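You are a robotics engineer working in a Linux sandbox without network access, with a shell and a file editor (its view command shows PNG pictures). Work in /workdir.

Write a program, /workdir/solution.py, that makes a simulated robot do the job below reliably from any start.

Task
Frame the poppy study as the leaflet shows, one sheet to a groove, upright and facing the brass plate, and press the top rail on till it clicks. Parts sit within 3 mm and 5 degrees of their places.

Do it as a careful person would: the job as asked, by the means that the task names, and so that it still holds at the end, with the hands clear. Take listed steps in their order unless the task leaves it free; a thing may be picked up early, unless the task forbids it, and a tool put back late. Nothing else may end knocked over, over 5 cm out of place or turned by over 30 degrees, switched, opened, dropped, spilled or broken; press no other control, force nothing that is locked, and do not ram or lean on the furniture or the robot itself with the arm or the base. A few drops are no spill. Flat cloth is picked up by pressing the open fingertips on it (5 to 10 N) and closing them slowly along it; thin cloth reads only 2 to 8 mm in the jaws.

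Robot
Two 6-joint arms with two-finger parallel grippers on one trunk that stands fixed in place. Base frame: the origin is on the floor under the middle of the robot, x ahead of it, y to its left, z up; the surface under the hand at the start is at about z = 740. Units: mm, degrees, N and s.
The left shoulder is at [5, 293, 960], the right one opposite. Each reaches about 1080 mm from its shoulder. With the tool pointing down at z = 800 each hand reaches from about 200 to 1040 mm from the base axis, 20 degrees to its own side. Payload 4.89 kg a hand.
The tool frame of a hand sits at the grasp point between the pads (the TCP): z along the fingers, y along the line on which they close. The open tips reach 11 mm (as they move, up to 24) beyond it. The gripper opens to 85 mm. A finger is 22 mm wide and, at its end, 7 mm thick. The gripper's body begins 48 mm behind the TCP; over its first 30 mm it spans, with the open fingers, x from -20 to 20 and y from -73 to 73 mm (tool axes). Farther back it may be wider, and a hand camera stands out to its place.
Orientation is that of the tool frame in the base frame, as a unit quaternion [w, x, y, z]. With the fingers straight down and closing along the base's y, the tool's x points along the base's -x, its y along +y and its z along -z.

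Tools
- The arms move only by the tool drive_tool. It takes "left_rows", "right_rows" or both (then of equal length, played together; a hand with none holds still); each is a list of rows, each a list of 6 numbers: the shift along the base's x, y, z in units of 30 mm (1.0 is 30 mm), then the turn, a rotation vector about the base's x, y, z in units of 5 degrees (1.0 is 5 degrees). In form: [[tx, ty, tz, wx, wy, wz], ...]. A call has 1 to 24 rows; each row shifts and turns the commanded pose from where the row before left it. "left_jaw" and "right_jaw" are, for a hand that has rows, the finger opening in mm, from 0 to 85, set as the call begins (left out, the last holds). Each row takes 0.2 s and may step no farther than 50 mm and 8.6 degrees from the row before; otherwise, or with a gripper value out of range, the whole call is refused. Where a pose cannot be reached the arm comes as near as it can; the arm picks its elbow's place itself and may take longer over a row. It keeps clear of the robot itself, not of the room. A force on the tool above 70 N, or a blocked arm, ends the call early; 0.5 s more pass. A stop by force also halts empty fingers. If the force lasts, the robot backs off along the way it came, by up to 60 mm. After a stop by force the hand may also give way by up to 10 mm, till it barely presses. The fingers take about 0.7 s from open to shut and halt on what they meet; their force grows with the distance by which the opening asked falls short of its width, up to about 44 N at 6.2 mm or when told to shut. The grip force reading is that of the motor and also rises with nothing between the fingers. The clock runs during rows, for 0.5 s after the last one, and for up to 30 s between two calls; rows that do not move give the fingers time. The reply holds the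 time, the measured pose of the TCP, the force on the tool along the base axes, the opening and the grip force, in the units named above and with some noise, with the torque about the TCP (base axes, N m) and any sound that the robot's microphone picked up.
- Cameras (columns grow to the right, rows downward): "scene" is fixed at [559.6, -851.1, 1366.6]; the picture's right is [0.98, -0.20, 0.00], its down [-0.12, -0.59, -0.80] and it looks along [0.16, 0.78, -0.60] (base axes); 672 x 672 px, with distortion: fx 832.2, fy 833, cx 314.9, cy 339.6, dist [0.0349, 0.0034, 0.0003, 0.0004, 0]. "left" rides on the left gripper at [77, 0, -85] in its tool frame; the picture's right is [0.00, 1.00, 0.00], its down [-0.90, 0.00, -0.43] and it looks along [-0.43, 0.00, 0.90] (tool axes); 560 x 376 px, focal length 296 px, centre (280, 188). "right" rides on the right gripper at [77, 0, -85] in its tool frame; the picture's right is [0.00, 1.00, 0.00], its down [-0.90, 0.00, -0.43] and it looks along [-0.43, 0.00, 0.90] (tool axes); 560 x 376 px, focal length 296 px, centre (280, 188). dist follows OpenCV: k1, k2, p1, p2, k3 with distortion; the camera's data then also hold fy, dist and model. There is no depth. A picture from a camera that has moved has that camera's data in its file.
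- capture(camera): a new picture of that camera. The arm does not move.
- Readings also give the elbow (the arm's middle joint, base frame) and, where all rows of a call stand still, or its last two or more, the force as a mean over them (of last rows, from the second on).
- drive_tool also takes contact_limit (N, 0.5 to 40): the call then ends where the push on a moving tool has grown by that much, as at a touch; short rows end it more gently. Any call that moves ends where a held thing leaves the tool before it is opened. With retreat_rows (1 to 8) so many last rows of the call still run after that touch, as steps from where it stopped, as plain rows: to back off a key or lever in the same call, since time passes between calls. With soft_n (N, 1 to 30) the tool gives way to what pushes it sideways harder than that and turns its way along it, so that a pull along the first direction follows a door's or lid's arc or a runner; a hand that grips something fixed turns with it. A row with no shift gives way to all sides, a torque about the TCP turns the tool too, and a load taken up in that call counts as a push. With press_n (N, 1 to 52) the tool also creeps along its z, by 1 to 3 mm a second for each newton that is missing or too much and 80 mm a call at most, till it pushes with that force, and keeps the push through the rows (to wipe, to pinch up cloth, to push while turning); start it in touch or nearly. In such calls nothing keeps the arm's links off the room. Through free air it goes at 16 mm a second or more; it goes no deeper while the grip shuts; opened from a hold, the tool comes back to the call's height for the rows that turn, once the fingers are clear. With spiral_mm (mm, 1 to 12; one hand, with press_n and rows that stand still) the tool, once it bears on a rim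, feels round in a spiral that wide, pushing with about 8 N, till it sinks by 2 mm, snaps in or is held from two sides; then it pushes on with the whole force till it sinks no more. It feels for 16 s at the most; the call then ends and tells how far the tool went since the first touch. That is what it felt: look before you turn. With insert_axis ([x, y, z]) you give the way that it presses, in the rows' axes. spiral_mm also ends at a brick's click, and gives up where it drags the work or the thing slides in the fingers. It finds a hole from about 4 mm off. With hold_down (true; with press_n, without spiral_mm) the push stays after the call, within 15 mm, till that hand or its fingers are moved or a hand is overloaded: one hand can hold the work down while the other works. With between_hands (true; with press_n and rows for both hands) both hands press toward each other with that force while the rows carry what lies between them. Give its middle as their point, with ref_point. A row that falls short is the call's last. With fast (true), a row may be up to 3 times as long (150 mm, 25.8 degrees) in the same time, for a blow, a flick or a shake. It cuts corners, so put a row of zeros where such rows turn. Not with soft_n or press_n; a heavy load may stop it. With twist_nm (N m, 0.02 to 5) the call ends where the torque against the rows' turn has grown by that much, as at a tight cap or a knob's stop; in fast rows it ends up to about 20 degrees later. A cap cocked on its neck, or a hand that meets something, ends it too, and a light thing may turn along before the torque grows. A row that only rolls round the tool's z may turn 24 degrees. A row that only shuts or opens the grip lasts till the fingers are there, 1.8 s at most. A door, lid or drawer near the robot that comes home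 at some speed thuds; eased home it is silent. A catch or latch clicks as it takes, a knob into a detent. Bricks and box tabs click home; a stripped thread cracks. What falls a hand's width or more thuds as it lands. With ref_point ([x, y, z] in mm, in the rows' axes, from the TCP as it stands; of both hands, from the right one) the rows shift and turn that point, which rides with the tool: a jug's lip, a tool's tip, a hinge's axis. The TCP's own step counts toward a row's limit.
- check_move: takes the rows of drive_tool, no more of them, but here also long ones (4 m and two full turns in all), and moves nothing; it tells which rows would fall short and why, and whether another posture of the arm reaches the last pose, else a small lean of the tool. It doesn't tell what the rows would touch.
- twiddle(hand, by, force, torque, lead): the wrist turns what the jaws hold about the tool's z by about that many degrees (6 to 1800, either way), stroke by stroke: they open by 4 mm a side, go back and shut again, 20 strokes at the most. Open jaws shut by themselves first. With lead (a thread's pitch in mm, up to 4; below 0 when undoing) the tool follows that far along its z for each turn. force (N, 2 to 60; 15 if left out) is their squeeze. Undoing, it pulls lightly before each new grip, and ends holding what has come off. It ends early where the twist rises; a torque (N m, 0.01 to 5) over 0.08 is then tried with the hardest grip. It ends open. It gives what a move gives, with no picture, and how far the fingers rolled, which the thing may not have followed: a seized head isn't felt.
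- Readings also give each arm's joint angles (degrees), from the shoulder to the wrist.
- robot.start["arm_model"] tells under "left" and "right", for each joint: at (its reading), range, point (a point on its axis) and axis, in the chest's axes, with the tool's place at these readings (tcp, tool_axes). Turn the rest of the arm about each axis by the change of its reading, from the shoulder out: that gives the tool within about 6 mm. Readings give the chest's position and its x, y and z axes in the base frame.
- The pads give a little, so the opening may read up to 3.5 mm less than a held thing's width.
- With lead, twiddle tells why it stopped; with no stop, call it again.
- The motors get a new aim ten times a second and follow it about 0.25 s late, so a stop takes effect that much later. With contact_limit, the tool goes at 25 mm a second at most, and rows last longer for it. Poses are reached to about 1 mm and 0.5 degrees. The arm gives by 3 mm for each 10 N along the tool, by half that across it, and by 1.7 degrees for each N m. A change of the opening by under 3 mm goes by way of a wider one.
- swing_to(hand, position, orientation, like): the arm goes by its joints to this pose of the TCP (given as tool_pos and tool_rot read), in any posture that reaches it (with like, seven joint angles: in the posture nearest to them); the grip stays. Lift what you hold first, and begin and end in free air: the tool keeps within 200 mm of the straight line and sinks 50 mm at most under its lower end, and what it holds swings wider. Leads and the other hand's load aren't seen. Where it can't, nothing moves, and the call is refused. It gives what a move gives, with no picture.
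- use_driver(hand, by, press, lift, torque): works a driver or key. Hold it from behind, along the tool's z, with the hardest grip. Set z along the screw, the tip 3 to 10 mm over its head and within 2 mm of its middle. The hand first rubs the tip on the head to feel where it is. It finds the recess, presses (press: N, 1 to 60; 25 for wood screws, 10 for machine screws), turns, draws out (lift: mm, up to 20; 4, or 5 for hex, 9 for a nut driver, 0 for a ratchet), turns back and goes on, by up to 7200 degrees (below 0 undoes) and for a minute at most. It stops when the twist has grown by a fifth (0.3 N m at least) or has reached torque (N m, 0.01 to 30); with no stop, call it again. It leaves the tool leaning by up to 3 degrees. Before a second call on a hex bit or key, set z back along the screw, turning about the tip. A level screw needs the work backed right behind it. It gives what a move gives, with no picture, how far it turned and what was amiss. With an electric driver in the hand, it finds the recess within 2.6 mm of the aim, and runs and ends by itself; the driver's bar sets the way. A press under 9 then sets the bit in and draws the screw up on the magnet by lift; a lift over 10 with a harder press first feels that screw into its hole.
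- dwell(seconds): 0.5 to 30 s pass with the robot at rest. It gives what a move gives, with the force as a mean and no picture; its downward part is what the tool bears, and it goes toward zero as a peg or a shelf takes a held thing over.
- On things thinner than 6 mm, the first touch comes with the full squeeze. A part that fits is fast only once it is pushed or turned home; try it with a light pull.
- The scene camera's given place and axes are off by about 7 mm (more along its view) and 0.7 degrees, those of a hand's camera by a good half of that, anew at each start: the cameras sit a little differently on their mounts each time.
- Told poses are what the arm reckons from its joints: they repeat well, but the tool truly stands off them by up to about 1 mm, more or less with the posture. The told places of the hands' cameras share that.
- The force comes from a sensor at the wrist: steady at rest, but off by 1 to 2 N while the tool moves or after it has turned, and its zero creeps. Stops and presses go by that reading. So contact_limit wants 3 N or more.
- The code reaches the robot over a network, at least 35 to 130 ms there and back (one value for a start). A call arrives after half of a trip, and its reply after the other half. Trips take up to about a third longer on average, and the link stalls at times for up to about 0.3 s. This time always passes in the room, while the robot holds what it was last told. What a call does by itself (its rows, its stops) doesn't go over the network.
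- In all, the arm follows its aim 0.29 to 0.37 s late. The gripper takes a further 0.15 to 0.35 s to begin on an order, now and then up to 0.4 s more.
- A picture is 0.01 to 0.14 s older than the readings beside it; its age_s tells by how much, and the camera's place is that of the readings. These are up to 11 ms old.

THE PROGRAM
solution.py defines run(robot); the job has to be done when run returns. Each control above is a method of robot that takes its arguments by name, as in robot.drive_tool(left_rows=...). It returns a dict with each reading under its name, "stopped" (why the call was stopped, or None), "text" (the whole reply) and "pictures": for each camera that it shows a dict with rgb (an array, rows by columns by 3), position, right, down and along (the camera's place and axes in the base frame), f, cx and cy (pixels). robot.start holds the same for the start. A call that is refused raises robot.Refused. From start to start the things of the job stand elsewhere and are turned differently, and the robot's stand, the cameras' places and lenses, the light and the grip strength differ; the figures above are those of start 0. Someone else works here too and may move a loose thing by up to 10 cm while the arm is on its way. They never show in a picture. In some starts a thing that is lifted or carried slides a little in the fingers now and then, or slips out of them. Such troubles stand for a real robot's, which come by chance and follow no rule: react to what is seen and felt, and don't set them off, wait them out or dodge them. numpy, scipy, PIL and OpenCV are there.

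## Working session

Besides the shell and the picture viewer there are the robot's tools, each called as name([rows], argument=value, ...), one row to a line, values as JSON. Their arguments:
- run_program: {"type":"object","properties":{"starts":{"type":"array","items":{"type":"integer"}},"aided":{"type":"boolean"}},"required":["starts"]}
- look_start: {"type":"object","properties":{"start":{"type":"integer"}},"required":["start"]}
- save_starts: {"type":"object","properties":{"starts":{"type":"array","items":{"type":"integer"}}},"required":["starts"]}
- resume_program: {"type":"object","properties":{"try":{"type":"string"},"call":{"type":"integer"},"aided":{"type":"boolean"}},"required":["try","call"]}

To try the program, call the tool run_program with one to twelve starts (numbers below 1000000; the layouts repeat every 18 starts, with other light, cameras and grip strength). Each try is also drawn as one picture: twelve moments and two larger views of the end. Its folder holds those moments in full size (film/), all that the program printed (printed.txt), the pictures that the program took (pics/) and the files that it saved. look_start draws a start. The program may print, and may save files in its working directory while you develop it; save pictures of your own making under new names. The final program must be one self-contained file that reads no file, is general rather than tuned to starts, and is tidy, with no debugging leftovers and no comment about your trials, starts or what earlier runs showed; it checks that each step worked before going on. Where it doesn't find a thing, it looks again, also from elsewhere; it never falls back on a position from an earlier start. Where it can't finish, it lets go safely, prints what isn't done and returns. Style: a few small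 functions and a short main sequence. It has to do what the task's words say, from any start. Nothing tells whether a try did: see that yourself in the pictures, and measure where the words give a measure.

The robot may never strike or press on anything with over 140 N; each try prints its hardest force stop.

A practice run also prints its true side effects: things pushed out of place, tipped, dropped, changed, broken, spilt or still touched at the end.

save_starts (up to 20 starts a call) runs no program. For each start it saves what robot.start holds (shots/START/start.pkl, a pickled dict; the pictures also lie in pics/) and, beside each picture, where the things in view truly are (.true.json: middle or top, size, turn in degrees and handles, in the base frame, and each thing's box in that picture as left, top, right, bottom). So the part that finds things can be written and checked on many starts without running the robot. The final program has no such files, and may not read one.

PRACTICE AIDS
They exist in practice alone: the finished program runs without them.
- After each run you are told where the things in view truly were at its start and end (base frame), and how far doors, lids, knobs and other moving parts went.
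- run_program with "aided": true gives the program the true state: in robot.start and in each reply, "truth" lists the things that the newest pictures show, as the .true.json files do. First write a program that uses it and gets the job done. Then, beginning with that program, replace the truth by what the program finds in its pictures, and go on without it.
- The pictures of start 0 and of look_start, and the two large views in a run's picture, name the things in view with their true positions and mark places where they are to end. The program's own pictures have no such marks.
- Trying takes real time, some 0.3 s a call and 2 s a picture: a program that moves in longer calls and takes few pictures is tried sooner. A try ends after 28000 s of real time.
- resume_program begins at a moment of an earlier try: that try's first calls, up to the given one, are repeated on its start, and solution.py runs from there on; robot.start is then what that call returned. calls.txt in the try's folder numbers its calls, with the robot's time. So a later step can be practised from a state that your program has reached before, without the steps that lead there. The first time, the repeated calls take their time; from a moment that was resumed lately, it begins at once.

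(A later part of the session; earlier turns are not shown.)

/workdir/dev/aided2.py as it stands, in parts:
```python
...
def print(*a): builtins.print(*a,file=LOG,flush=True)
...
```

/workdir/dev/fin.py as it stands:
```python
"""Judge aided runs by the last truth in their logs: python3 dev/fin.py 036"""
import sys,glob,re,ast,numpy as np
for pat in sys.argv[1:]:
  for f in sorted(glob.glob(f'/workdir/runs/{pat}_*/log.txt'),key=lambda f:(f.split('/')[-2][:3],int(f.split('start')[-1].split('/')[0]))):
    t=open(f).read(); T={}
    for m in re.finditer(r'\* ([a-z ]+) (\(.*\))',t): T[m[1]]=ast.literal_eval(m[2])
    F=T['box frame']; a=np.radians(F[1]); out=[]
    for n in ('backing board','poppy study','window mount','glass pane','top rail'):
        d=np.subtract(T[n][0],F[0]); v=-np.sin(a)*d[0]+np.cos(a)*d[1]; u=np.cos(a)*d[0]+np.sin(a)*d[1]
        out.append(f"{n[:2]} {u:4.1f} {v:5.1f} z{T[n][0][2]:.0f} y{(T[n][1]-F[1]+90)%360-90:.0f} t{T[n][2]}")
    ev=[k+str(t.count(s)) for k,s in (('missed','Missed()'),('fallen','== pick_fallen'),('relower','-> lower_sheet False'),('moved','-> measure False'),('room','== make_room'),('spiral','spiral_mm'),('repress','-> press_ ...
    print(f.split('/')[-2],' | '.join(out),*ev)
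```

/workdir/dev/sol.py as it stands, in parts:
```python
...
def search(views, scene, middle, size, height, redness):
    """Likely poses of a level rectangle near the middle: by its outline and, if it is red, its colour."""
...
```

run_program(starts=[54,55,56,57,58,59,60,61,62], aided=true)

```text
start 54: the program ran to its end; ended at 284 s after 164 calls; force stops 0; side effects: none; picture: runs/040_start54/film.png
truly, at the start (base frame, mm): box frame middle [722.0, -228.0, 822.0], turned -89.0 degrees; glass pane middle [634.0, -24.0, 803.0], turned -89.0 degrees; window mount middle [753.0, -433.0, 803.0], turned -89.0 degrees; poppy study middle [640.0, -434.0, 803.0], turned -89.0 degrees; backing board middle [744.0, -23.0, 803.0], turned -89.0 degrees; top rail middle [602.0, -230.0, 757.0], turned -89.0 degrees; yellow painting shirt middle [671.0, 385.0, 764.0], its own corners (two of the hem, then the upper outer ends) [[647.0, 412.0, 741.0], [634.0, 364.0, 742.0], [696.0, 294.0, 741.0], [576.0, 463.0, 743.0]], the middle of its top edge [674.0, 426.0, 741.0], 25% lying open; framing board middle [682.0, -229.0, 753.0], turned -89.0 degrees
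truly, at the end (base frame, mm): box frame middle [722.0, -228.0, 822.0], turned -89.0 degrees; glass pane middle [708.0, -229.0, 830.0], turned -89.0 degrees; window mount middle [718.0, -228.0, 830.0], turned -89.0 degrees; poppy study middle [726.0, -228.0, 830.0], turned -89.0 degrees; top rail middle [722.0, -228.0, 896.0], turned -89.0 degrees; framing board middle [682.0, -229.0, 753.0], turned -89.0 degrees; frame leaflet middle [987.0, -190.0, 873.0], turned -85.0 degrees; yellow painting shirt middle [671.0, 385.0, 764.0], its own corners (two of the hem, then the upper outer ends) [[647.0, 412.0, 741.0], [634.0, 364.0, 742.0], [696.0, 294.0, 741.0], [576.0, 463.0, 743.0]], the middle of its top edge [674.0, 426.0, 741.0], 25% lying open
The study is framed and the top rail has clicked on.

start 55: the program ran to its end; ended at 298 s after 181 calls; force stops 0; side effects: none; picture: runs/040_start55/film.png
truly, at the start (base frame, mm): box frame middle [724.0, -196.0, 822.0], turned -85.0 degrees; glass pane middle [620.0, 0.0, 803.0], turned -85.0 degrees; window mount middle [772.0, -398.0, 803.0], turned -85.0 degrees; poppy study middle [659.0, -408.0, 803.0], turned -85.0 degrees; backing board middle [730.0, 10.0, 803.0], turned -85.0 degrees; top rail middle [541.0, -205.0, 755.0], turned 92.0 degrees; framing board middle [684.0, -200.0, 753.0], turned -85.0 degrees
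truly, at the end (base frame, mm): box frame middle [724.0, -196.0, 822.0], turned -85.0 degrees; glass pane middle [711.0, -198.0, 830.0], turned -85.0 degrees; window mount middle [720.0, -198.0, 830.0], turned -85.0 degrees; poppy study middle [729.0, -196.0, 830.0], turned -85.0 degrees; top rail middle [724.0, -196.0, 896.0], turned 95.0 degrees; framing board middle [684.0, -200.0, 753.0], turned -85.0 degrees; frame leaflet middle [997.0, -252.0, 873.0], turned -89.0 degrees; yellow painting shirt middle [671.0, 435.0, 764.0], its own corners (two of the hem, then the upper outer ends) [[647.0, 462.0, 741.0], [634.0, 414.0, 742.0], [696.0, 344.0, 741.0], [576.0, 513.0, 743.0]], the middle of its top edge [674.0, 476.0, 741.0], 25% lying open
The study is framed and the top rail has clicked on.

start 56: the program ran to its end; ended at 303 s after 176 calls; force stops 0; side effects: none; picture: runs/040_start56/film.png
truly, at the start (base frame, mm): box frame middle [767.0, -309.0, 822.0], turned -91.0 degrees; glass pane middle [686.0, -103.0, 803.0], turned -91.0 degrees; window mount middle [793.0, -514.0, 803.0], turned -91.0 degrees; poppy study middle [679.0, -513.0, 803.0], turned -91.0 degrees; backing board middle [796.0, -104.0, 803.0], turned -91.0 degrees; top rail middle [624.0, -83.0, 757.0], turned 79.0 degrees; framing board middle [727.0, -308.0, 753.0], turned -91.0 degrees
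truly, at the end (base frame, mm): box frame middle [767.0, -309.0, 822.0], turned -91.0 degrees; glass pane middle [753.0, -309.0, 830.0], turned -91.0 degrees; window mount middle [763.0, -309.0, 830.0], turned -91.0 degrees; poppy study middle [772.0, -310.0, 830.0], turned -91.0 degrees; top rail middle [767.0, -309.0, 896.0], turned -91.0 degrees; framing board middle [727.0, -308.0, 753.0], turned -91.0 degrees; frame leaflet middle [1036.0, -385.0, 873.0], turned -85.0 degrees; yellow painting shirt middle [721.0, 335.0, 764.0], its own corners (two of the hem, then the upper outer ends) [[697.0, 362.0, 741.0], [684.0, 315.0, 742.0], [746.0, 244.0, 741.0], [626.0, 413.0, 743.0]], the middle of its top edge [724.0, 376.0, 741.0], 25% lying open
The study is framed and the top rail has clicked on.

start 57: the program ran to its end; ended at 300 s after 176 calls; force stops 0; side effects: none; picture: runs/040_start57/film.png
truly, at the start (base frame, mm): box frame middle [722.0, -250.0, 822.0], turned -90.0 degrees; glass pane middle [637.0, -45.0, 803.0], turned -90.0 degrees; window mount middle [751.0, -455.0, 803.0], turned -90.0 degrees; poppy study middle [637.0, -455.0, 803.0], turned -90.0 degrees; backing board middle [747.0, -45.0, 803.0], turned -90.0 degrees; top rail middle [585.0, -265.0, 757.0], turned -61.0 degrees; framing board middle [682.0, -250.0, 753.0], turned -90.0 degrees; yellow painting shirt middle [671.0, 385.0, 764.0], its own corners (two of the hem, then the upper outer ends) [[647.0, 412.0, 741.0], [634.0, 364.0, 742.0], [696.0, 294.0, 741.0], [576.0, 463.0, 743.0]], the middle of its top edge [674.0, 426.0, 741.0], 25% lying open
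truly, at the end (base frame, mm): box frame middle [722.0, -250.0, 822.0], turned -90.0 degrees; glass pane middle [708.0, -250.0, 830.0], turned -90.0 degrees; window mount middle [717.0, -251.0, 830.0], turned -90.0 degrees; poppy study middle [727.0, -250.0, 830.0], turned -90.0 degrees; top rail middle [722.0, -250.0, 896.0], turned 90.0 degrees; framing board middle [682.0, -250.0, 753.0], turned -90.0 degrees; frame leaflet middle [972.0, -361.0, 873.0], turned -91.0 degrees
The study is framed and the top rail has clicked on.

start 58: the program ran to its end; ended at 287 s after 164 calls; force stops 0; side effects: none; picture: runs/040_start58/film.png
truly, at the start (base frame, mm): box frame middle [727.0, -276.0, 822.0], turned -88.0 degrees; glass pane middle [635.0, -74.0, 803.0], turned -88.0 degrees; window mount middle [762.0, -480.0, 803.0], turned -88.0 degrees; poppy study middle [649.0, -484.0, 803.0], turned -88.0 degrees; backing board middle [745.0, -70.0, 803.0], turned -88.0 degrees; top rail middle [607.0, -280.0, 757.0], turned -88.0 degrees; framing board middle [687.0, -277.0, 753.0], turned -88.0 degrees; yellow painting shirt middle [671.0, 335.0, 764.0], its own corners (two of the hem, then the upper outer ends) [[647.0, 362.0, 741.0], [634.0, 314.0, 742.0], [696.0, 244.0, 741.0], [576.0, 413.0, 743.0]], the middle of its top edge [674.0, 376.0, 741.0], 25% lying open
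truly, at the end (base frame, mm): box frame middle [726.0, -276.0, 822.0], turned -88.0 degrees; glass pane middle [714.0, -277.0, 830.0], turned -88.0 degrees; window mount middle [722.0, -276.0, 830.0], turned -88.0 degrees; poppy study middle [731.0, -276.0, 830.0], turned -88.0 degrees; top rail middle [726.0, -276.0, 896.0], turned -88.0 degrees; framing board middle [687.0, -277.0, 753.0], turned -88.0 degrees; frame leaflet middle [974.0, -304.0, 873.0], turned -93.0 degrees; yellow painting shirt middle [671.0, 335.0, 764.0], its own corners (two of the hem, then the upper outer ends) [[647.0, 362.0, 741.0], [634.0, 314.0, 742.0], [696.0, 244.0, 741.0], [576.0, 413.0, 743.0]], the middle of its top edge [674.0, 376.0, 741.0], 25% lying open
The study is framed and the top rail has clicked on.

start 59: the program ran to its end; ended at 315 s after 180 calls; force stops 0; side effects: none; picture: runs/040_start59/film.png
truly, at the start (base frame, mm): box frame middle [704.0, -253.0, 822.0], turned 165.0 degrees; glass pane middle [647.0, -3.0, 803.0], turned -91.0 degrees; window mount middle [750.0, -415.0, 803.0], turned -91.0 degrees; poppy study middle [637.0, -413.0, 803.0], turned -91.0 degrees; backing board middle [757.0, -5.0, 803.0], turned -91.0 degrees; top rail middle [607.0, -45.0, 757.0], turned 88.0 degrees; framing board middle [687.0, -209.0, 753.0], turned -91.0 degrees; yellow painting shirt middle [671.0, 435.0, 764.0], its own corners (two of the hem, then the upper outer ends) [[647.0, 462.0, 741.0], [634.0, 414.0, 742.0], [696.0, 344.0, 741.0], [576.0, 513.0, 743.0]], the middle of its top edge [674.0, 476.0, 741.0], 25% lying open
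truly, at the end (base frame, mm): box frame middle [704.0, -253.0, 822.0], turned 165.0 degrees; glass pane middle [709.0, -239.0, 830.0], turned 165.0 degrees; window mount middle [705.0, -249.0, 830.0], turned 165.0 degrees; poppy study middle [703.0, -258.0, 830.0], turned 165.0 degrees; top rail middle [704.0, -253.0, 896.0], turned 165.0 degrees; framing board middle [687.0, -209.0, 753.0], turned -91.0 degrees; frame leaflet middle [983.0, -293.0, 873.0], turned -87.0 degrees; yellow painting shirt middle [671.0, 435.0, 764.0], its own corners (two of the hem, then the upper outer ends) [[647.0, 462.0, 741.0], [634.0, 414.0, 742.0], [696.0, 344.0, 741.0], [576.0, 513.0, 743.0]], the middle of its top edge [674.0, 476.0, 741.0], 25% lying open
The study is framed and the top rail has clicked on.

start 60: the program ran to its end; ended at 287 s after 165 calls; force stops 0; side effects: none; picture: runs/040_start60/film.png
truly, at the start (base frame, mm): box frame middle [721.0, -234.0, 822.0], turned -88.0 degrees; glass pane middle [629.0, -32.0, 803.0], turned -88.0 degrees; window mount middle [756.0, -438.0, 803.0], turned -88.0 degrees; poppy study middle [642.0, -442.0, 803.0], turned -88.0 degrees; backing board middle [739.0, -29.0, 803.0], turned -88.0 degrees; top rail middle [552.0, -164.0, 757.0], turned -102.0 degrees; yellow painting shirt middle [671.0, 385.0, 764.0], its own corners (two of the hem, then the upper outer ends) [[647.0, 412.0, 741.0], [634.0, 364.0, 742.0], [696.0, 294.0, 741.0], [576.0, 463.0, 743.0]], the middle of its top edge [674.0, 426.0, 741.0], 25% lying open
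truly, at the end (base frame, mm): box frame middle [720.0, -234.0, 822.0], turned -88.0 degrees; glass pane middle [707.0, -235.0, 830.0], turned -88.0 degrees; window mount middle [716.0, -234.0, 830.0], turned -88.0 degrees; poppy study middle [725.0, -234.0, 830.0], turned -88.0 degrees; top rail middle [720.0, -234.0, 896.0], turned -88.0 degrees; framing board middle [681.0, -236.0, 753.0], turned -88.0 degrees; frame leaflet middle [961.0, -299.0, 873.0], turned -86.0 degrees
The study is framed and the top rail has clicked on.

start 61: the program ran to its end; ended at 296 s after 180 calls; force stops 0; side effects: none; picture: runs/040_start61/film.png
truly, at the start (base frame, mm): box frame middle [772.0, -250.0, 822.0], turned -90.0 degrees; glass pane middle [687.0, -45.0, 803.0], turned -90.0 degrees; window mount middle [801.0, -455.0, 803.0], turned -90.0 degrees; poppy study middle [687.0, -455.0, 803.0], turned -90.0 degrees; backing board middle [797.0, -45.0, 803.0], turned -90.0 degrees; top rail middle [612.0, -182.0, 757.0], turned -70.0 degrees; framing board middle [732.0, -250.0, 753.0], turned -90.0 degrees
truly, at the end (base frame, mm): box frame middle [772.0, -250.0, 822.0], turned -90.0 degrees; glass pane middle [759.0, -250.0, 830.0], turned -90.0 degrees; window mount middle [768.0, -249.0, 830.0], turned -90.0 degrees; poppy study middle [776.0, -250.0, 830.0], turned -90.0 degrees; top rail middle [772.0, -250.0, 896.0], turned -90.0 degrees; framing board middle [732.0, -250.0, 753.0], turned -90.0 degrees; frame leaflet middle [1017.0, -295.0, 873.0], turned -99.0 degrees
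The study is framed and the top rail has clicked on.

start 62: the program ran to its end; ended at 279 s after 164 calls; force stops 0; side effects: none; picture: runs/040_start62/film.png
truly, at the start (base frame, mm): box frame middle [724.0, -307.0, 822.0], turned -90.0 degrees; glass pane middle [638.0, -103.0, 803.0], turned -90.0 degrees; window mount middle [755.0, -512.0, 803.0], turned -90.0 degrees; poppy study middle [641.0, -513.0, 803.0], turned -90.0 degrees; backing board middle [748.0, -102.0, 803.0], turned -90.0 degrees; top rail middle [563.0, -326.0, 757.0], turned -78.0 degrees; framing board middle [684.0, -308.0, 753.0], turned -90.0 degrees; yellow painting shirt middle [671.0, 335.0, 764.0], its own corners (two of the hem, then the upper outer ends) [[647.0, 362.0, 741.0], [634.0, 314.0, 742.0], [696.0, 244.0, 741.0], [576.0, 413.0, 743.0]], the middle of its top edge [674.0, 376.0, 741.0], 25% lying open
truly, at the end (base frame, mm): box frame middle [724.0, -307.0, 822.0], turned -89.0 degrees; glass pane middle [711.0, -308.0, 830.0], turned -90.0 degrees; window mount middle [720.0, -307.0, 830.0], turned -89.0 degrees; poppy study middle [729.0, -307.0, 830.0], turned -90.0 degrees; top rail middle [724.0, -307.0, 896.0], turned -89.0 degrees; framing board middle [684.0, -308.0, 753.0], turned -90.0 degrees; frame leaflet middle [1004.0, -244.0, 873.0], turned -108.0 degrees
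The study is framed and the top rail has clicked on.
```

run_program(starts=[63,64,65,66,67,68,69,70,71], aided=true)

```text
start 63: the program ran to its end; ended at 343 s after 189 calls; force stops 0; side effects: none; picture: runs/041_start63/film.png
truly, at the start (base frame, mm): box frame middle [797.0, -268.0, 822.0], turned 90.0 degrees; glass pane middle [648.0, -51.0, 803.0], turned -90.0 degrees; window mount middle [763.0, -461.0, 803.0], turned -90.0 degrees; poppy study middle [649.0, -461.0, 803.0], turned -90.0 degrees; backing board middle [758.0, -51.0, 803.0], turned -90.0 degrees; top rail middle [579.0, -196.0, 757.0], turned 100.0 degrees; framing board middle [693.0, -256.0, 753.0], turned -90.0 degrees
truly, at the end (base frame, mm): box frame middle [797.0, -268.0, 822.0], turned 90.0 degrees; backing board middle [783.0, -267.0, 830.0], turned 90.0 degrees; top rail middle [797.0, -268.0, 896.0], turned -90.0 degrees; frame leaflet middle [989.0, -252.0, 873.0], turned -89.0 degrees; framing board middle [693.0, -256.0, 753.0], turned -90.0 degrees; yellow painting shirt middle [671.0, 385.0, 764.0], its own corners (two of the hem, then the upper outer ends) [[647.0, 412.0, 741.0], [634.0, 364.0, 742.0], [696.0, 294.0, 741.0], [576.0, 463.0, 743.0]], the middle of its top edge [674.0, 426.0, 741.0], 25% lying open
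The study is framed and the top rail has clicked on.

start 64: the program ran to its end; ended at 347 s after 189 calls; force stops 1, the hardest at 70 N; side effects: bf rail is still touched; picture: runs/041_start64/film.png
truly, at the start (base frame, mm): box frame middle [718.0, -330.0, 822.0], turned -87.0 degrees; glass pane middle [624.0, -129.0, 803.0], turned -87.0 degrees; window mount middle [756.0, -533.0, 803.0], turned -87.0 degrees; poppy study middle [643.0, -538.0, 803.0], turned -87.0 degrees; backing board middle [734.0, -124.0, 803.0], turned -87.0 degrees; top rail middle [572.0, -249.0, 757.0], turned -93.0 degrees; framing board middle [678.0, -332.0, 753.0], turned -87.0 degrees
truly, at the end (base frame, mm): box frame middle [576.0, -247.0, 833.0], turned -93.0 degrees; glass pane middle [562.0, -247.0, 841.0], turned -94.0 degrees; window mount middle [571.0, -248.0, 841.0], turned -93.0 degrees; poppy study middle [580.0, -248.0, 841.0], turned -93.0 degrees; top rail middle [575.0, -254.0, 906.0], turned -93.0 degrees; framing board middle [678.0, -331.0, 753.0], turned -87.0 degrees; yellow painting shirt middle [671.0, 285.0, 764.0], its own corners (two of the hem, then the upper outer ends) [[647.0, 312.0, 741.0], [634.0, 264.0, 742.0], [696.0, 194.0, 741.0], [576.0, 363.0, 743.0]], the middle of its top edge [674.0, 326.0, 741.0], 25% lying open; frame leaflet middle [965.0, -373.0, 873.0], turned -88.0 degrees
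Stopped: the box frame is not to be seen. Not fitted: top rail.
A hand could not be withdrawn.

start 65: the program ran to its end; ended at 323 s after 191 calls; force stops 0; side effects: none; picture: runs/041_start65/film.png
truly, at the start (base frame, mm): box frame middle [703.0, -281.0, 822.0], turned -173.0 degrees; glass pane middle [645.0, -69.0, 803.0], turned -89.0 degrees; window mount middle [765.0, -477.0, 803.0], turned -89.0 degrees; poppy study middle [651.0, -479.0, 803.0], turned -89.0 degrees; backing board middle [755.0, -67.0, 803.0], turned -89.0 degrees; top rail middle [553.0, -111.0, 756.0], turned 93.0 degrees; framing board middle [693.0, -273.0, 753.0], turned -89.0 degrees
truly, at the end (base frame, mm): box frame middle [704.0, -281.0, 822.0], turned -173.0 degrees; glass pane middle [702.0, -267.0, 830.0], turned -173.0 degrees; window mount middle [703.0, -277.0, 830.0], turned -173.0 degrees; poppy study middle [704.0, -286.0, 830.0], turned -173.0 degrees; top rail middle [704.0, -281.0, 896.0], turned -173.0 degrees; framing board middle [693.0, -273.0, 753.0], turned -89.0 degrees; frame leaflet middle [992.0, -372.0, 873.0], turned -99.0 degrees
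The study is framed and the top rail has clicked on.

start 66: the program ran to its end; ended at 278 s after 164 calls; force stops 0; side effects: none; picture: runs/041_start66/film.png
truly, at the start (base frame, mm): box frame middle [774.0, -234.0, 822.0], turned -88.0 degrees; glass pane middle [682.0, -32.0, 803.0], turned -88.0 degrees; window mount middle [810.0, -438.0, 803.0], turned -88.0 degrees; poppy study middle [697.0, -442.0, 803.0], turned -88.0 degrees; backing board middle [792.0, -28.0, 803.0], turned -88.0 degrees; top rail middle [599.0, -250.0, 757.0], turned -74.0 degrees
truly, at the end (base frame, mm): box frame middle [774.0, -234.0, 822.0], turned -88.0 degrees; glass pane middle [761.0, -234.0, 830.0], turned -88.0 degrees; window mount middle [770.0, -234.0, 830.0], turned -88.0 degrees; poppy study middle [779.0, -233.0, 830.0], turned -88.0 degrees; top rail middle [774.0, -234.0, 896.0], turned -88.0 degrees; framing board middle [734.0, -235.0, 753.0], turned -88.0 degrees; frame leaflet middle [1050.0, -305.0, 873.0], turned -106.0 degrees
The study is framed and the top rail has clicked on.

start 67: the program ran to its end; ended at 283 s after 164 calls; force stops 0; side effects: none; picture: runs/041_start67/film.png
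truly, at the start (base frame, mm): box frame middle [722.0, -250.0, 822.0], turned -90.0 degrees; glass pane middle [637.0, -45.0, 803.0], turned -90.0 degrees; window mount middle [751.0, -455.0, 803.0], turned -90.0 degrees; poppy study middle [637.0, -455.0, 803.0], turned -90.0 degrees; backing board middle [747.0, -45.0, 803.0], turned -90.0 degrees; top rail middle [557.0, -383.0, 757.0], turned 109.0 degrees; framing board middle [682.0, -250.0, 753.0], turned -90.0 degrees
truly, at the end (base frame, mm): box frame middle [722.0, -250.0, 822.0], turned -90.0 degrees; glass pane middle [708.0, -250.0, 830.0], turned -90.0 degrees; window mount middle [717.0, -250.0, 830.0], turned -90.0 degrees; poppy study middle [726.0, -250.0, 830.0], turned -90.0 degrees; top rail middle [722.0, -250.0, 896.0], turned -90.0 degrees; framing board middle [682.0, -250.0, 753.0], turned -90.0 degrees; frame leaflet middle [954.0, -184.0, 873.0], turned -98.0 degrees
The study is framed and the top rail has clicked on.

start 68: the program ran to its end; ended at 272 s after 165 calls; force stops 0; side effects: none; picture: runs/041_start68/film.png
truly, at the start (base frame, mm): box frame middle [722.0, -200.0, 822.0], turned -90.0 degrees; glass pane middle [637.0, 5.0, 803.0], turned -90.0 degrees; window mount middle [751.0, -405.0, 803.0], turned -90.0 degrees; poppy study middle [637.0, -405.0, 803.0], turned -90.0 degrees; backing board middle [747.0, 5.0, 803.0], turned -90.0 degrees; top rail middle [574.0, -221.0, 757.0], turned 57.0 degrees; framing board middle [682.0, -200.0, 753.0], turned -90.0 degrees; orange duster middle [849.0, -739.0, 755.0], its own corners [[868.0, -713.0, 741.0], [879.0, -797.0, 741.0], [808.0, -691.0, 741.0], [793.0, -628.0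, 741.0]], 35% lying open
truly, at the end (base frame, mm): box frame middle [722.0, -200.0, 822.0], turned -90.0 degrees; glass pane middle [708.0, -200.0, 830.0], turned -90.0 degrees; window mount middle [717.0, -200.0, 830.0], turned -90.0 degrees; poppy study middle [726.0, -200.0, 830.0], turned -90.0 degrees; top rail middle [722.0, -200.0, 896.0], turned 90.0 degrees; framing board middle [682.0, -200.0, 753.0], turned -90.0 degrees; frame leaflet middle [990.0, -302.0, 873.0], turned -96.0 degrees; yellow painting shirt middle [672.0, 435.0, 764.0], its own corners (two of the hem, then the upper outer ends) [[647.0, 462.0, 741.0], [634.0, 414.0, 742.0], [696.0, 344.0, 741.0], [577.0, 513.0, 743.0]], the middle of its top edge [674.0, 476.0, 741.0], 25% lying open
The study is framed and the top rail has clicked on.

start 69: the program ran to its end; ended at 279 s after 164 calls; force stops 0; side effects: none; picture: runs/041_start69/film.png
truly, at the start (base frame, mm): box frame middle [770.0, -236.0, 822.0], turned -88.0 degrees; glass pane middle [678.0, -35.0, 803.0], turned -88.0 degrees; window mount middle [806.0, -440.0, 803.0], turned -88.0 degrees; poppy study middle [693.0, -444.0, 803.0], turned -88.0 degrees; backing board middle [788.0, -30.0, 803.0], turned -88.0 degrees; top rail middle [630.0, -323.0, 757.0], turned 86.0 degrees; framing board middle [730.0, -238.0, 753.0], turned -88.0 degrees
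truly, at the end (base frame, mm): box frame middle [770.0, -236.0, 822.0], turned -88.0 degrees; glass pane middle [757.0, -236.0, 830.0], turned -87.0 degrees; window mount middle [766.0, -237.0, 830.0], turned -88.0 degrees; poppy study middle [774.0, -235.0, 830.0], turned -88.0 degrees; top rail middle [770.0, -236.0, 896.0], turned 92.0 degrees; framing board middle [730.0, -238.0, 753.0], turned -88.0 degrees; frame leaflet middle [1030.0, -251.0, 873.0], turned -89.0 degrees; yellow painting shirt middle [721.0, 385.0, 764.0], its own corners (two of the hem, then the upper outer ends) [[697.0, 412.0, 741.0], [684.0, 365.0, 742.0], [746.0, 294.0, 741.0], [626.0, 463.0, 743.0]], the middle of its top edge [724.0, 426.0, 741.0], 25% lying open
The study is framed and the top rail has clicked on.

start 70: the program ran to its end; ended at 296 s after 176 calls; force stops 0; side effects: none; picture: runs/041_start70/film.png
truly, at the start (base frame, mm): box frame middle [725.0, -235.0, 822.0], turned -88.0 degrees; glass pane middle [634.0, -32.0, 803.0], turned -88.0 degrees; window mount middle [759.0, -439.0, 803.0], turned -88.0 degrees; poppy study middle [645.0, -442.0, 803.0], turned -88.0 degrees; backing board middle [744.0, -29.0, 803.0], turned -88.0 degrees; top rail middle [605.0, -238.0, 757.0], turned -88.0 degrees
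truly, at the end (base frame, mm): box frame middle [724.0, -235.0, 822.0], turned -88.0 degrees; glass pane middle [711.0, -236.0, 830.0], turned -88.0 degrees; window mount middle [720.0, -235.0, 830.0], turned -88.0 degrees; poppy study middle [729.0, -234.0, 830.0], turned -88.0 degrees; top rail middle [724.0, -235.0, 896.0], turned -88.0 degrees; framing board middle [685.0, -236.0, 753.0], turned -88.0 degrees; frame leaflet middle [976.0, -179.0, 873.0], turned -79.0 degrees; yellow painting shirt middle [671.0, 385.0, 764.0], its own corners (two of the hem, then the upper outer ends) [[647.0, 412.0, 741.0], [634.0, 364.0, 742.0], [696.0, 294.0, 741.0], [576.0, 463.0, 743.0]], the middle of its top edge [674.0, 426.0, 741.0], 25% lying open
The study is framed and the top rail has clicked on.

start 71: the program ran to its end; ended at 332 s after 197 calls; force stops 0; side effects: none; picture: runs/041_start71/film.png
truly, at the start (base frame, mm): box frame middle [706.0, -384.0, 822.0], turned -15.0 degrees; glass pane middle [632.0, -151.0, 803.0], turned -88.0 degrees; window mount middle [758.0, -557.0, 803.0], turned -88.0 degrees; poppy study middle [645.0, -561.0, 803.0], turned -88.0 degrees; backing board middle [742.0, -147.0, 803.0], turned -88.0 degrees; top rail middle [537.0, -436.0, 755.0], turned 84.0 degrees; yellow painting shirt middle [671.0, 285.0, 764.0], its own corners (two of the hem, then the upper outer ends) [[647.0, 312.0, 741.0], [634.0, 264.0, 742.0], [696.0, 194.0, 741.0], [576.0, 363.0, 743.0]], the middle of its top edge [674.0, 326.0, 741.0], 25% lying open
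truly, at the end (base frame, mm): box frame middle [706.0, -385.0, 822.0], turned -15.0 degrees; glass pane middle [702.0, -397.0, 830.0], turned -15.0 degrees; window mount middle [705.0, -390.0, 830.0], turned -15.0 degrees; poppy study middle [707.0, -380.0, 830.0], turned -14.0 degrees; backing board middle [709.0, -371.0, 830.0], turned -15.0 degrees; top rail middle [706.0, -385.0, 896.0], turned 166.0 degrees; framing board middle [683.0, -354.0, 753.0], turned -88.0 degrees; frame leaflet middle [953.0, -470.0, 873.0], turned -92.0 degrees
The study is framed and the top rail has clicked on.
```

```bash
cd /workdir && python3 dev/fin.py 040 041; sed -n '/== press_rail/,$p' runs/041_start64/log.txt | grep -v "view" | cut -c1-330 | head -90
```

```text
040_start54 ba  0.2  13.0 z830 y0 t0 | po  0.1   4.0 z830 y0 t0 | wi -0.1  -4.0 z830 y0 t0 | gl  0.8 -14.0 z830 y0 t0 | to  0.0   0.0 z896 y0 t0
040_start55 ba  0.1  13.0 z830 y0 t0 | po  0.4   5.0 z830 y0 t0 | wi  1.6  -4.2 z830 y0 t0 | gl  0.9 -13.1 z830 y0 t0 | to  0.0   0.0 z896 y180 t0 relower1
040_start56 ba -0.2  14.0 z830 y0 t0 | po  0.9   5.0 z830 y0 t0 | wi  0.1  -4.0 z830 y0 t0 | gl  0.2 -14.0 z830 y0 t0 | to -0.0   0.0 z896 y0 t0
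040_start57 ba  1.0  14.0 z830 y0 t0 | po  0.0   5.0 z830 y0 t0 | wi  1.0  -5.0 z830 y0 t0 | gl -0.0 -14.0 z830 y0 t0 | to  0.0   0.0 z896 y180 t0 spiral1
040_start58 ba  0.5  14.0 z830 y0 t0 | po  0.2   5.0 z830 y0 t0 | wi -0.1  -4.0 z830 y0 t0 | gl  0.6 -12.0 z830 y0 t0 | to  0.0   0.0 z896 y0 t0
040_start59 ba -0.5  13.3 z830 y0 t0 | po -0.3   5.1 z830 y0 t0 | wi  0.1  -4.1 z830 y0 t0 | gl -1.2 -14.8 z830 y0 t0 | to  0.0  -0.0 z896 y0 t0 relower1
040_start60 ba -0.5  14.0 z830 y0 t0 | po  0.2   5.0 z830 y0 t0 | wi -0.1  -4.0 z830 y0 t0 | gl  0.5 -13.0 z830 y0 t0 | to  0.0   0.0 z896 y0 t0
040_start61 ba -1.0  13.0 z830 y0 t0 | po  0.0   4.0 z830 y0 t0 | wi -1.0  -4.0 z830 y0 t0 | gl -0.0 -13.0 z830 y0 t0 | to  0.0   0.0 z896 y0 t0 relower1
040_start62 ba  0.2  14.0 z830 y0 t0 | po  0.1   5.0 z830 y-1 t0 | wi -0.1  -4.0 z830 y0 t0 | gl  0.8 -13.0 z830 y-1 t0 | to  0.0   0.0 z896 y0 t0
041_start63 ba  1.0  14.0 z830 y0 t0 | po -0.0   5.0 z830 y0 t0 | wi  1.0  -5.0 z830 y0 t0 | gl  0.0 -13.0 z830 y0 t0 | to  0.0   0.0 z896 y180 t0 missed2 spiral1
041_start64 ba  1.3  13.1 z841 y0 t6 | po  0.8   4.0 z841 y0 t6 | wi  1.3  -4.9 z841 y0 t6 | gl  0.7 -14.0 z841 y-1 t6 | to  7.0  -0.6 z906 y0 t6 repress1 reboard2
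041_start65 ba -0.4  13.1 z830 y0 t0 | po  0.6   5.0 z830 y0 t0 | wi  0.5  -4.1 z830 y0 t0 | gl  0.3 -14.1 z830 y0 t0 | to -0.0   0.0 z896 y0 t0 relower1
041_start66 ba -0.5  13.0 z830 y0 t0 | po -0.8   5.0 z830 y0 t0 | wi -0.1  -4.0 z830 y0 t0 | gl -0.5 -13.0 z830 y0 t0 | to  0.0   0.0 z896 y0 t0
041_start67 ba  0.0  14.0 z830 y0 t0 | po  0.0   4.0 z830 y0 t0 | wi -0.0  -5.0 z830 y0 t0 | gl -0.0 -14.0 z830 y0 t0 | to  0.0   0.0 z896 y0 t0
041_start68 ba -1.0  14.0 z830 y0 t0 | po  0.0   4.0 z830 y0 t0 | wi -0.0  -5.0 z830 y0 t0 | gl -0.0 -14.0 z830 y0 t0 | to  0.0   0.0 z896 y180 t0 spiral1
041_start69 ba  0.5  13.0 z830 y0 t0 | po -0.9   4.0 z830 y0 t0 | wi  0.9  -4.0 z830 y0 t0 | gl -0.5 -13.0 z830 y1 t0 | to  0.0   0.0 z896 y180 t0
041_start70 ba -0.5  14.0 z830 y0 t0 | po -0.8   5.0 z830 y0 t0 | wi -0.1  -4.0 z830 y0 t0 | gl  0.5 -13.0 z830 y0 t0 | to  0.0   0.0 z896 y0 t0 spiral1
041_start71 ba -0.7  14.3 z830 y0 t0 | po -0.3   5.1 z830 y1 t0 | wi  0.3  -5.1 z830 y0 t0 | gl -0.8 -12.6 z830 y0 t0 | to  0.0   0.0 z896 y181 t0 relower2 spiral1
 == press_rail
  == line_up top rail
   #158 288.9 r [572.0, -248.3, 1034.7] -93.1 F [-0.2, 0.0, -1.8] gap 44.0 37.7   
         * top rail ([572.0, -250.0, 1020.0], -93.0, 0, [1010.0, 1029.0])
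   #159 290.9 r [718.6, -328.8, 1035.2] -87.2 F [-0.3, 0.0, -1.5] gap 44.0 37.4   
         * top rail ([719.0, -330.0, 1020.0], -87.0, 0, [1011.0, 1030.0])
   #160 292.4 r [718.5, -327.7, 952.6] -87.2 F [-0.1, 0.4, -1.4] gap 44.0 37.7   
         * top rail ([719.0, -329.0, 938.0], -87.0, 0, [928.0, 947.0])
   == measure top rail
    #161 296.4 l [576.3, -261.5, 1053.0] -24.9 F [0.4, -1.6, -1.4] gap 85.2 0.1   
          * top rail ([719.0, -329.0, 938.0], -87.0, 0, [928.0, 948.0])
          * top rail ([719.0, -329.0, 938.0], -87.0, 0, [928.0, 947.0])
    fit [45, 46] framing board mid[ 678.74 -330.51  757.07] yaw -87.25 tilt[-0.    0.01] [0.93 0.41]
    fit [45, 46] box frame mid[ 718.46 -328.09  818.84] yaw -87.10 tilt[ 0. -0.] [0.84 0.  ]
    fit [45, 46] cam [-2.87  5.48 -4.78  0.56 -0.11  0.34]
    support [45] box frame 0.84
    best_fit [45] 9 0.90 top rail mid[ 718.85 -327.5   938.9 ] yaw -87.23 tilt[-0.57  0.03]
    fit [45, 46] box frame mid[ 717.29 -328.32  818.81] yaw -87.10 tilt[ 0. -0.] [0.85 0.  ]
    fit [45, 46] top rail mid[ 719.09 -327.76  938.01] yaw -87.17 tilt[-0.3 -0.2] [0.84 0.7 ]
    fit [45, 46] cam [-3.14  5.06 -5.53  0.57 -0.16  0.26]
   -> measure True
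   #164 298.5 r [717.1, -328.4, 940.9] -87.2 F [0.1, 0.2, -1.0] gap 44.0 37.9   
         * top rail ([717.0, -329.0, 926.0], -87.0, 0, [916.0, 936.0])
   #165 299.9 r [716.4, -328.2, 926.0] -87.2 F [0.1, -0.1, -1.2] gap 44.0 37.9 {'contact_limit': 5.0}  
         * top rail ([717.0, -329.0, 911.0], -87.0, 0, [901.0, 921.0])
   == measure top rail
    fit [47, 48] framing board mid[ 678.55 -330.58  757.06] yaw -87.24 tilt[-0.    0.01] [0.93 0.38]
    fit [47, 48] box frame mid[ 717.87 -328.28  818.8 ] yaw -87.05 tilt[ 0. -0.] [0.87 0.  ]
    fit [47, 48] cam [-4.39  3.74 -5.84  0.3   0.04  0.42]
    support [47] box frame 0.87
    best_fit [47] 9 0.90 top rail mid[ 717.04 -328.37  911.54] yaw -87.14 tilt[ 0.94 -0.03]
    fit [47, 48] box frame mid[ 717.46 -328.46  818.79] yaw -87.05 tilt[0. 0.] [0.87 0.  ]
    fit [47, 48] top rail mid[ 717.18 -328.51  911.28] yaw -87.11 tilt[ 1.02 -0.12] [0.87 0.7 ]
    fit [47, 48] cam [-4.32  3.91 -6.15  0.34  0.    0.31]
   -> measure True
   #168 301.8 r [716.6, -328.3, 925.2] -87.2 F [0.0, -0.2, -1.4] gap 44.0 37.1   
         * top rail ([717.0, -329.0, 911.0], -87.0, 1, [900.0, 921.0])
  #169 303.6 r [717.4, -328.7, 917.0] -87.1 F [0.1, -0.1, -1.6] gap 44.0 37.8 {'contact_limit': 6} STOP  the force on the tool changed by as much as  
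        * poppy study ([723.0, -329.0, 830.0], -87.0, 0, [775.0, 885.0])
        * top rail ([717.0, -330.0, 902.0], -87.0, 3, [888.0, 917.0])
  #170 305.6 r [717.2, -328.7, 915.6] -87.0 F [-3.1, -1.2, 10.0] gap 44.0 37.6 {'press_n': 10}  
        * top rail ([717.0, -330.0, 901.0], -87.0, 3, [886.0, 916.0])
  #171 307.5 r [717.3, -328.5, 915.5] -86.9 F [-1.4, -2.0, 16.1] gap 44.0 37.5 {'press_n': 18}  
        * glass pane ([705.0, -330.0, 830.0], -88.0, 0, [775.0, 885.0])
        * framing board ([678.0, -331.0, 753.0], -87.0, 0, [740.0, 766.0])
  #172 309.5 r [717.6, -328.4, 913.2] -87.0 F [-2.6, -1.7, 24.9] gap 44.0 37.1 {'press_n': 28}  
        * box frame ([718.0, -329.0, 822.0], -87.0, 0, [748.0, 896.0])
        * window mount ([715.0, -330.0, 830.0], -87.0, 0, [775.0, 885.0])
        * top rail ([717.0, -330.0, 901.0], -87.0, 3, [886.0, 915.0])
 -> press_rail False
 == find_frame
  #173 313.5 l [450.3, 299.4, 1099.7] -0.1 F [-0.4, 0.4, -1.0] gap 85.2 0.1   ['heard: snap']
        * window mount ([714.0, -330.0, 830.0], -87.0, 0, [775.0, 885.0])
        * poppy study ([722.0, -329.0, 830.0], -87.0, 0, [775.0, 885.0])
        * backing board ([731.0, -329.0, 830.0], -87.0, 0, [775.0, 885.0])
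        * top rail ([718.0, -329.0, 896.0], -87.0, 0, [886.0, 905.0])
  #174 315.2 r [716.3, -328.4, 1027.9] -87.2 F [0.4, -0.1, -7.5] gap 44.0 37.3   
        * box frame ([715.0, -329.0, 943.0], -87.0, 1, [868.0, 1018.0])
        * glass pane ([702.0, -330.0, 951.0], -87.0, 1, [896.0, 1007.0])
        * window mount ([711.0, -330.0, 951.0], -87.0, 1, [896.0, 1007.0])
        * poppy study ([720.0, -329.0, 951.0], -87.0, 1, [896.0, 1007.0])
        * backing board ([729.0, -329.0, 951.0], -87.0, 1, [896.0, 1006.0])
        * top rail ([716.0, -330.0, 1017.0], -87.0, 1, [1007.0, 1027.0])
  #175 316.4 r [718.4, -327.7, 1035.7] -87.2 F [0.1, 0.2, -7.6] gap 44.0 38.0   
        * box frame ([718.0, -329.0, 951.0], -87.0, 0, [877.0, 1025.0])
        * glass pane ([705.0, -330.0, 959.0], -87.0, 0, [904.0, 1014.0])
        * window mount ([714.0, -330.0, 959.0], -87.0, 0, [904.0, 1014.0])
        * poppy study ([723.0, -329.0, 959.0], -87.0, 0, [904.0, 1014.0])
        * backing board ([732.0, -328.0, 959.0], -87.0, 0, [904.0, 1014.0])
        * top rail ([719.0, -329.0, 1025.0], -87.0, 0, [1015.0, 1034.0])
  #176 319.8 r [635.9, -329.0, 1119.2] 0.2 F [-0.5, 2.6, -8.3] gap 44.0 37.2   
        * box frame ([627.0, -329.0, 1035.0], 0.0, 7, [948.0, 1122.0])
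        * glass pane ([628.0, -342.0, 1043.0], 0.0, 7, [979.0, 1107.0])
        * window mount ([628.0, -333.0, 1043.0], 0.0, 7, [979.0, 1107.0])
        * poppy study ([628.0, -325.0, 1043.0], 0.0, 7, [979.0, 1107.0])
        * backing board ([628.0, -316.0, 1043.0], 0.0, 7, [979.0, 1107.0])
        * top rail ([636.0, -329.0, 1108.0], 0.0, 7, [1086.0, 1130.0])
  #178 321.6 r [761.1, -328.2, 1119.2] 0.0 F [-0.6, 2.8, -8.1] gap 44.0 37.4   
        * box frame ([751.0, -328.0, 1035.0], 0.0, 8, [948.0, 1122.0])
        * glass pane ([753.0, -341.0, 1043.0], 0.0, 8, [978.0, 1107.0])
        * window mount ([753.0, -332.0, 1043.0], 0.0, 8, [978.0, 1107.0])
        * poppy study ([752.0, -324.0, 1043.0], 0.0, 8, [978.0, 1107.0])
        * backing board ([753.0, -315.0, 1043.0], 0.0, 8, [978.0, 1107.0])
        * top rail ([761.0, -328.0, 1108.0], 0.0, 8, [1085.0, 1130.0])
  best_fit [49, 50] 26 0.33 box frame mid[ 716.61 -376.36  817.  ] yaw 122.88 tilt[-0.  0.]
  #180 325.8 r [685.2, -518.7, 1120.1] -0.0 F [-0.5, 3.2, -7.9] gap 44.0 37.3   
        * box frame ([676.0, -518.0, 1036.0], 0.0, 7, [949.0, 1123.0])
        * glass pane ([677.0, -532.0, 1044.0], 0.0, 7, [980.0, 1108.0])
        * window mount ([677.0, -522.0, 1044.0], 0.0, 7, [980.0, 1108.0])
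        * poppy study ([677.0, -514.0, 1044.0], 0.0, 7, [980.0, 1108.0])
```

```bash
cd /workdir && cat > /tmp/r.py <<'E'
import glob,re,sys
for pat in sys.argv[1:]:
 for f in sorted(glob.glob(f'/workdir/runs/{pat}_*/log.txt')):
    t=open(f).read()
    for part in t.split('== press_rail')[1:]:
        part=part.split('-> press_rail')[0]
        part=part[part.rfind('-> measure True'):]
        L=[l for l in part.split('\n') if l.strip().startswith(('#','* top rail'))]
        out=[];z0=None
        for l in L:
            if l.strip().startswith('*'):
                m=re.search(r"\], (-?[\d.]+), (\d+), \[([\d.]+), ([\d.]+)\]",l); out.append(f't{m[2]}')
                continue
            p=[float(x) for x in re.search(r'\[(.*?)\]',l)[1].split(',')]; F=re.search(r'F \[(.*?)\]',l)[1].split(',')[2]
            if z0 is None: z0=p[2]; continue
            k=re.search(r"\{(.*?)\}",l); k=k[1] if k else ''
            k=k.replace("'contact_limit': ",'c').replace("'press_n': ",'p').replace(", 'spiral_mm': ",'s')
            sp=re.search(r'first touch: (\[.*?\])',l)
            out.append(f"| {k} {p[2]-z0+4:.1f} F{F.strip()}"+(' STOP' if 'STOP' in l else '')+(sp[1] if sp else '')+(' SNAP' if 'snap' in l else ''))
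        print(f.split('/')[-2],*out)
E
python3 /tmp/r.py 027 028 03? 040 041
```

```text
027_start46 t0 | c6 -0.3 F0.6 STOP t0
027_start46 t1 | c6 -10.8 F-0.7 STOP SNAP t0
027_start47 t0 | c6 -2.0 F0.7 STOP t0
027_start47 t0 | c6 -11.8 F-1.6 STOP SNAP t0
027_start48 t0 | c6 -9.6 F-0.6 STOP SNAP t0
027_start49 t0 | c6 -10.9 F-1.9 STOP SNAP t0
027_start50 t1 | c6 -0.4 F0.0 STOP t1
027_start51 t1 | c6 -10.1 F-0.4 STOP SNAP t0
027_start53 t0 | c6 -10.0 F-0.1 STOP SNAP t0
028_start43 t0 |  4.8 F-1.9 t0 | c6 -1.0 F-0.6 STOP t0 | p10s4 -9.7 F1.7 STOP[0.5, 0.4, -0.8] SNAP t0
028_start44 t1 |  3.8 F-0.9 t1 | c6 0.5 F0.1 STOP t1 | p10s4 -9.5 F0.3 STOP[-1.2, 3.5, -10.3] SNAP t0
028_start45 t0 |  3.2 F-1.4 t0 | c6 -1.0 F1.3 STOP t0 | p10s4 -11.1 F1.5 STOP[-0.6, 1.5, -10.0] SNAP t0
028_start52 t1 |  3.7 F-1.2 t1 | c6 -0.1 F0.6 STOP t1 | p10s4 -10.1 F1.1 STOP[-0.1, 3.2, -9.9] SNAP t0
034_start41 t1 | c6 -3.1 F-1.2 STOP t1 | p10s4 -11.3 F2.0 STOP[0.3, -0.7, -1.0] SNAP t0
034_start44 t1 | c6 -10.5 F2.9 SNAP t0
035_start37 t0 | c6 -11.1 F3.4 SNAP t0
036_start39 t0 | c6 -1.6 F1.1 STOP t0 | p10s4 -11.6 F1.4 STOP[0.4, 3.7, -10.0] SNAP t0
036_start40 t1 | c6 -11.0 F1.9 SNAP t0
036_start43 t0 | c6 -10.9 F0.3 STOP SNAP t0
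036_start47 t1 | c6 -10.8 F-0.2 STOP SNAP t0
037_start48 t1 | c6 -10.5 F0.4 STOP SNAP t0
037_start51 | c6 -10.6 F2.9 SNAP t0
038_start48 t1 | c6 -2.9 F-0.9 STOP t1 | p10s4 -12.0 F1.2 STOP[2.3, -0.9, -7.2] SNAP t0
038_start53 t0 | c6 -1.9 F-0.6 STOP t1 | p10s4 -11.0 F1.4 STOP[-1.3, -1.4, -5.4] SNAP t0
039_start47 t1 | c6 -2.2 F-1.4 STOP t1 | p10s4 -11.0 F0.7 STOP[0.1, -0.9, -0.9] SNAP t0
040_start54 t1 | c6 -10.4 F3.0 SNAP t0
040_start55 t1 | c6 -10.2 F0.1 STOP t1 | p10 -12.1 F8.0 SNAP t0
040_start56 t1 | c6 -11.0 F-2.2 STOP SNAP t0
040_start57 t0 | c6 -2.9 F-1.4 STOP t0 | p10s4 -11.2 F0.7 STOP[0.6, 0.5, -0.8] SNAP t0
040_start58 t1 | c6 -10.3 F0.8 STOP SNAP t0
040_start59 t1 | c6 -10.5 F-0.8 STOP SNAP t0
040_start60 t1 | c6 -8.7 F-1.2 STOP t1 | p10 -11.2 F9.1 SNAP t0
040_start61 t1 | c6 -11.1 F2.2 SNAP t0
040_start62 t1 | c6 -10.9 F3.1 SNAP t0
041_start63
041_start63 t1 | c6 -3.0 F-1.3 STOP t2 | p10s4 -11.7 F0.9 STOP[0.3, 0.0, -1.2] SNAP t0
041_start64 t1 | c6 -4.2 F-1.6 STOP t3 | p10 -5.6 F10.0 t3 | p18 -5.7 F16.1 | p28 -8.0 F24.9 t3
041_start65 t0 | c6 -10.4 F4.0 SNAP t0
041_start66 t1 | c6 -10.5 F4.1 SNAP t0
041_start67 t0 | c6 -11.6 F-0.7 STOP SNAP t0
041_start68 t1 | c6 -0.6 F0.9 STOP t0 | p10s4 -10.6 F0.7 STOP[-0.6, 2.0, -9.9] SNAP t0
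041_start69 t0 | c6 -10.9 F4.4 SNAP t0
041_start70 t1 | c6 -1.5 F0.8 STOP t0 | p10s4 -10.6 F1.1 STOP[0.1, 0.6, -9.2] SNAP t0
041_start71 t0 | c6 -1.5 F0.7 STOP t0 | p10s4 -11.5 F0.7 STOP[-1.5, -1.8, -9.9] SNAP t0
```

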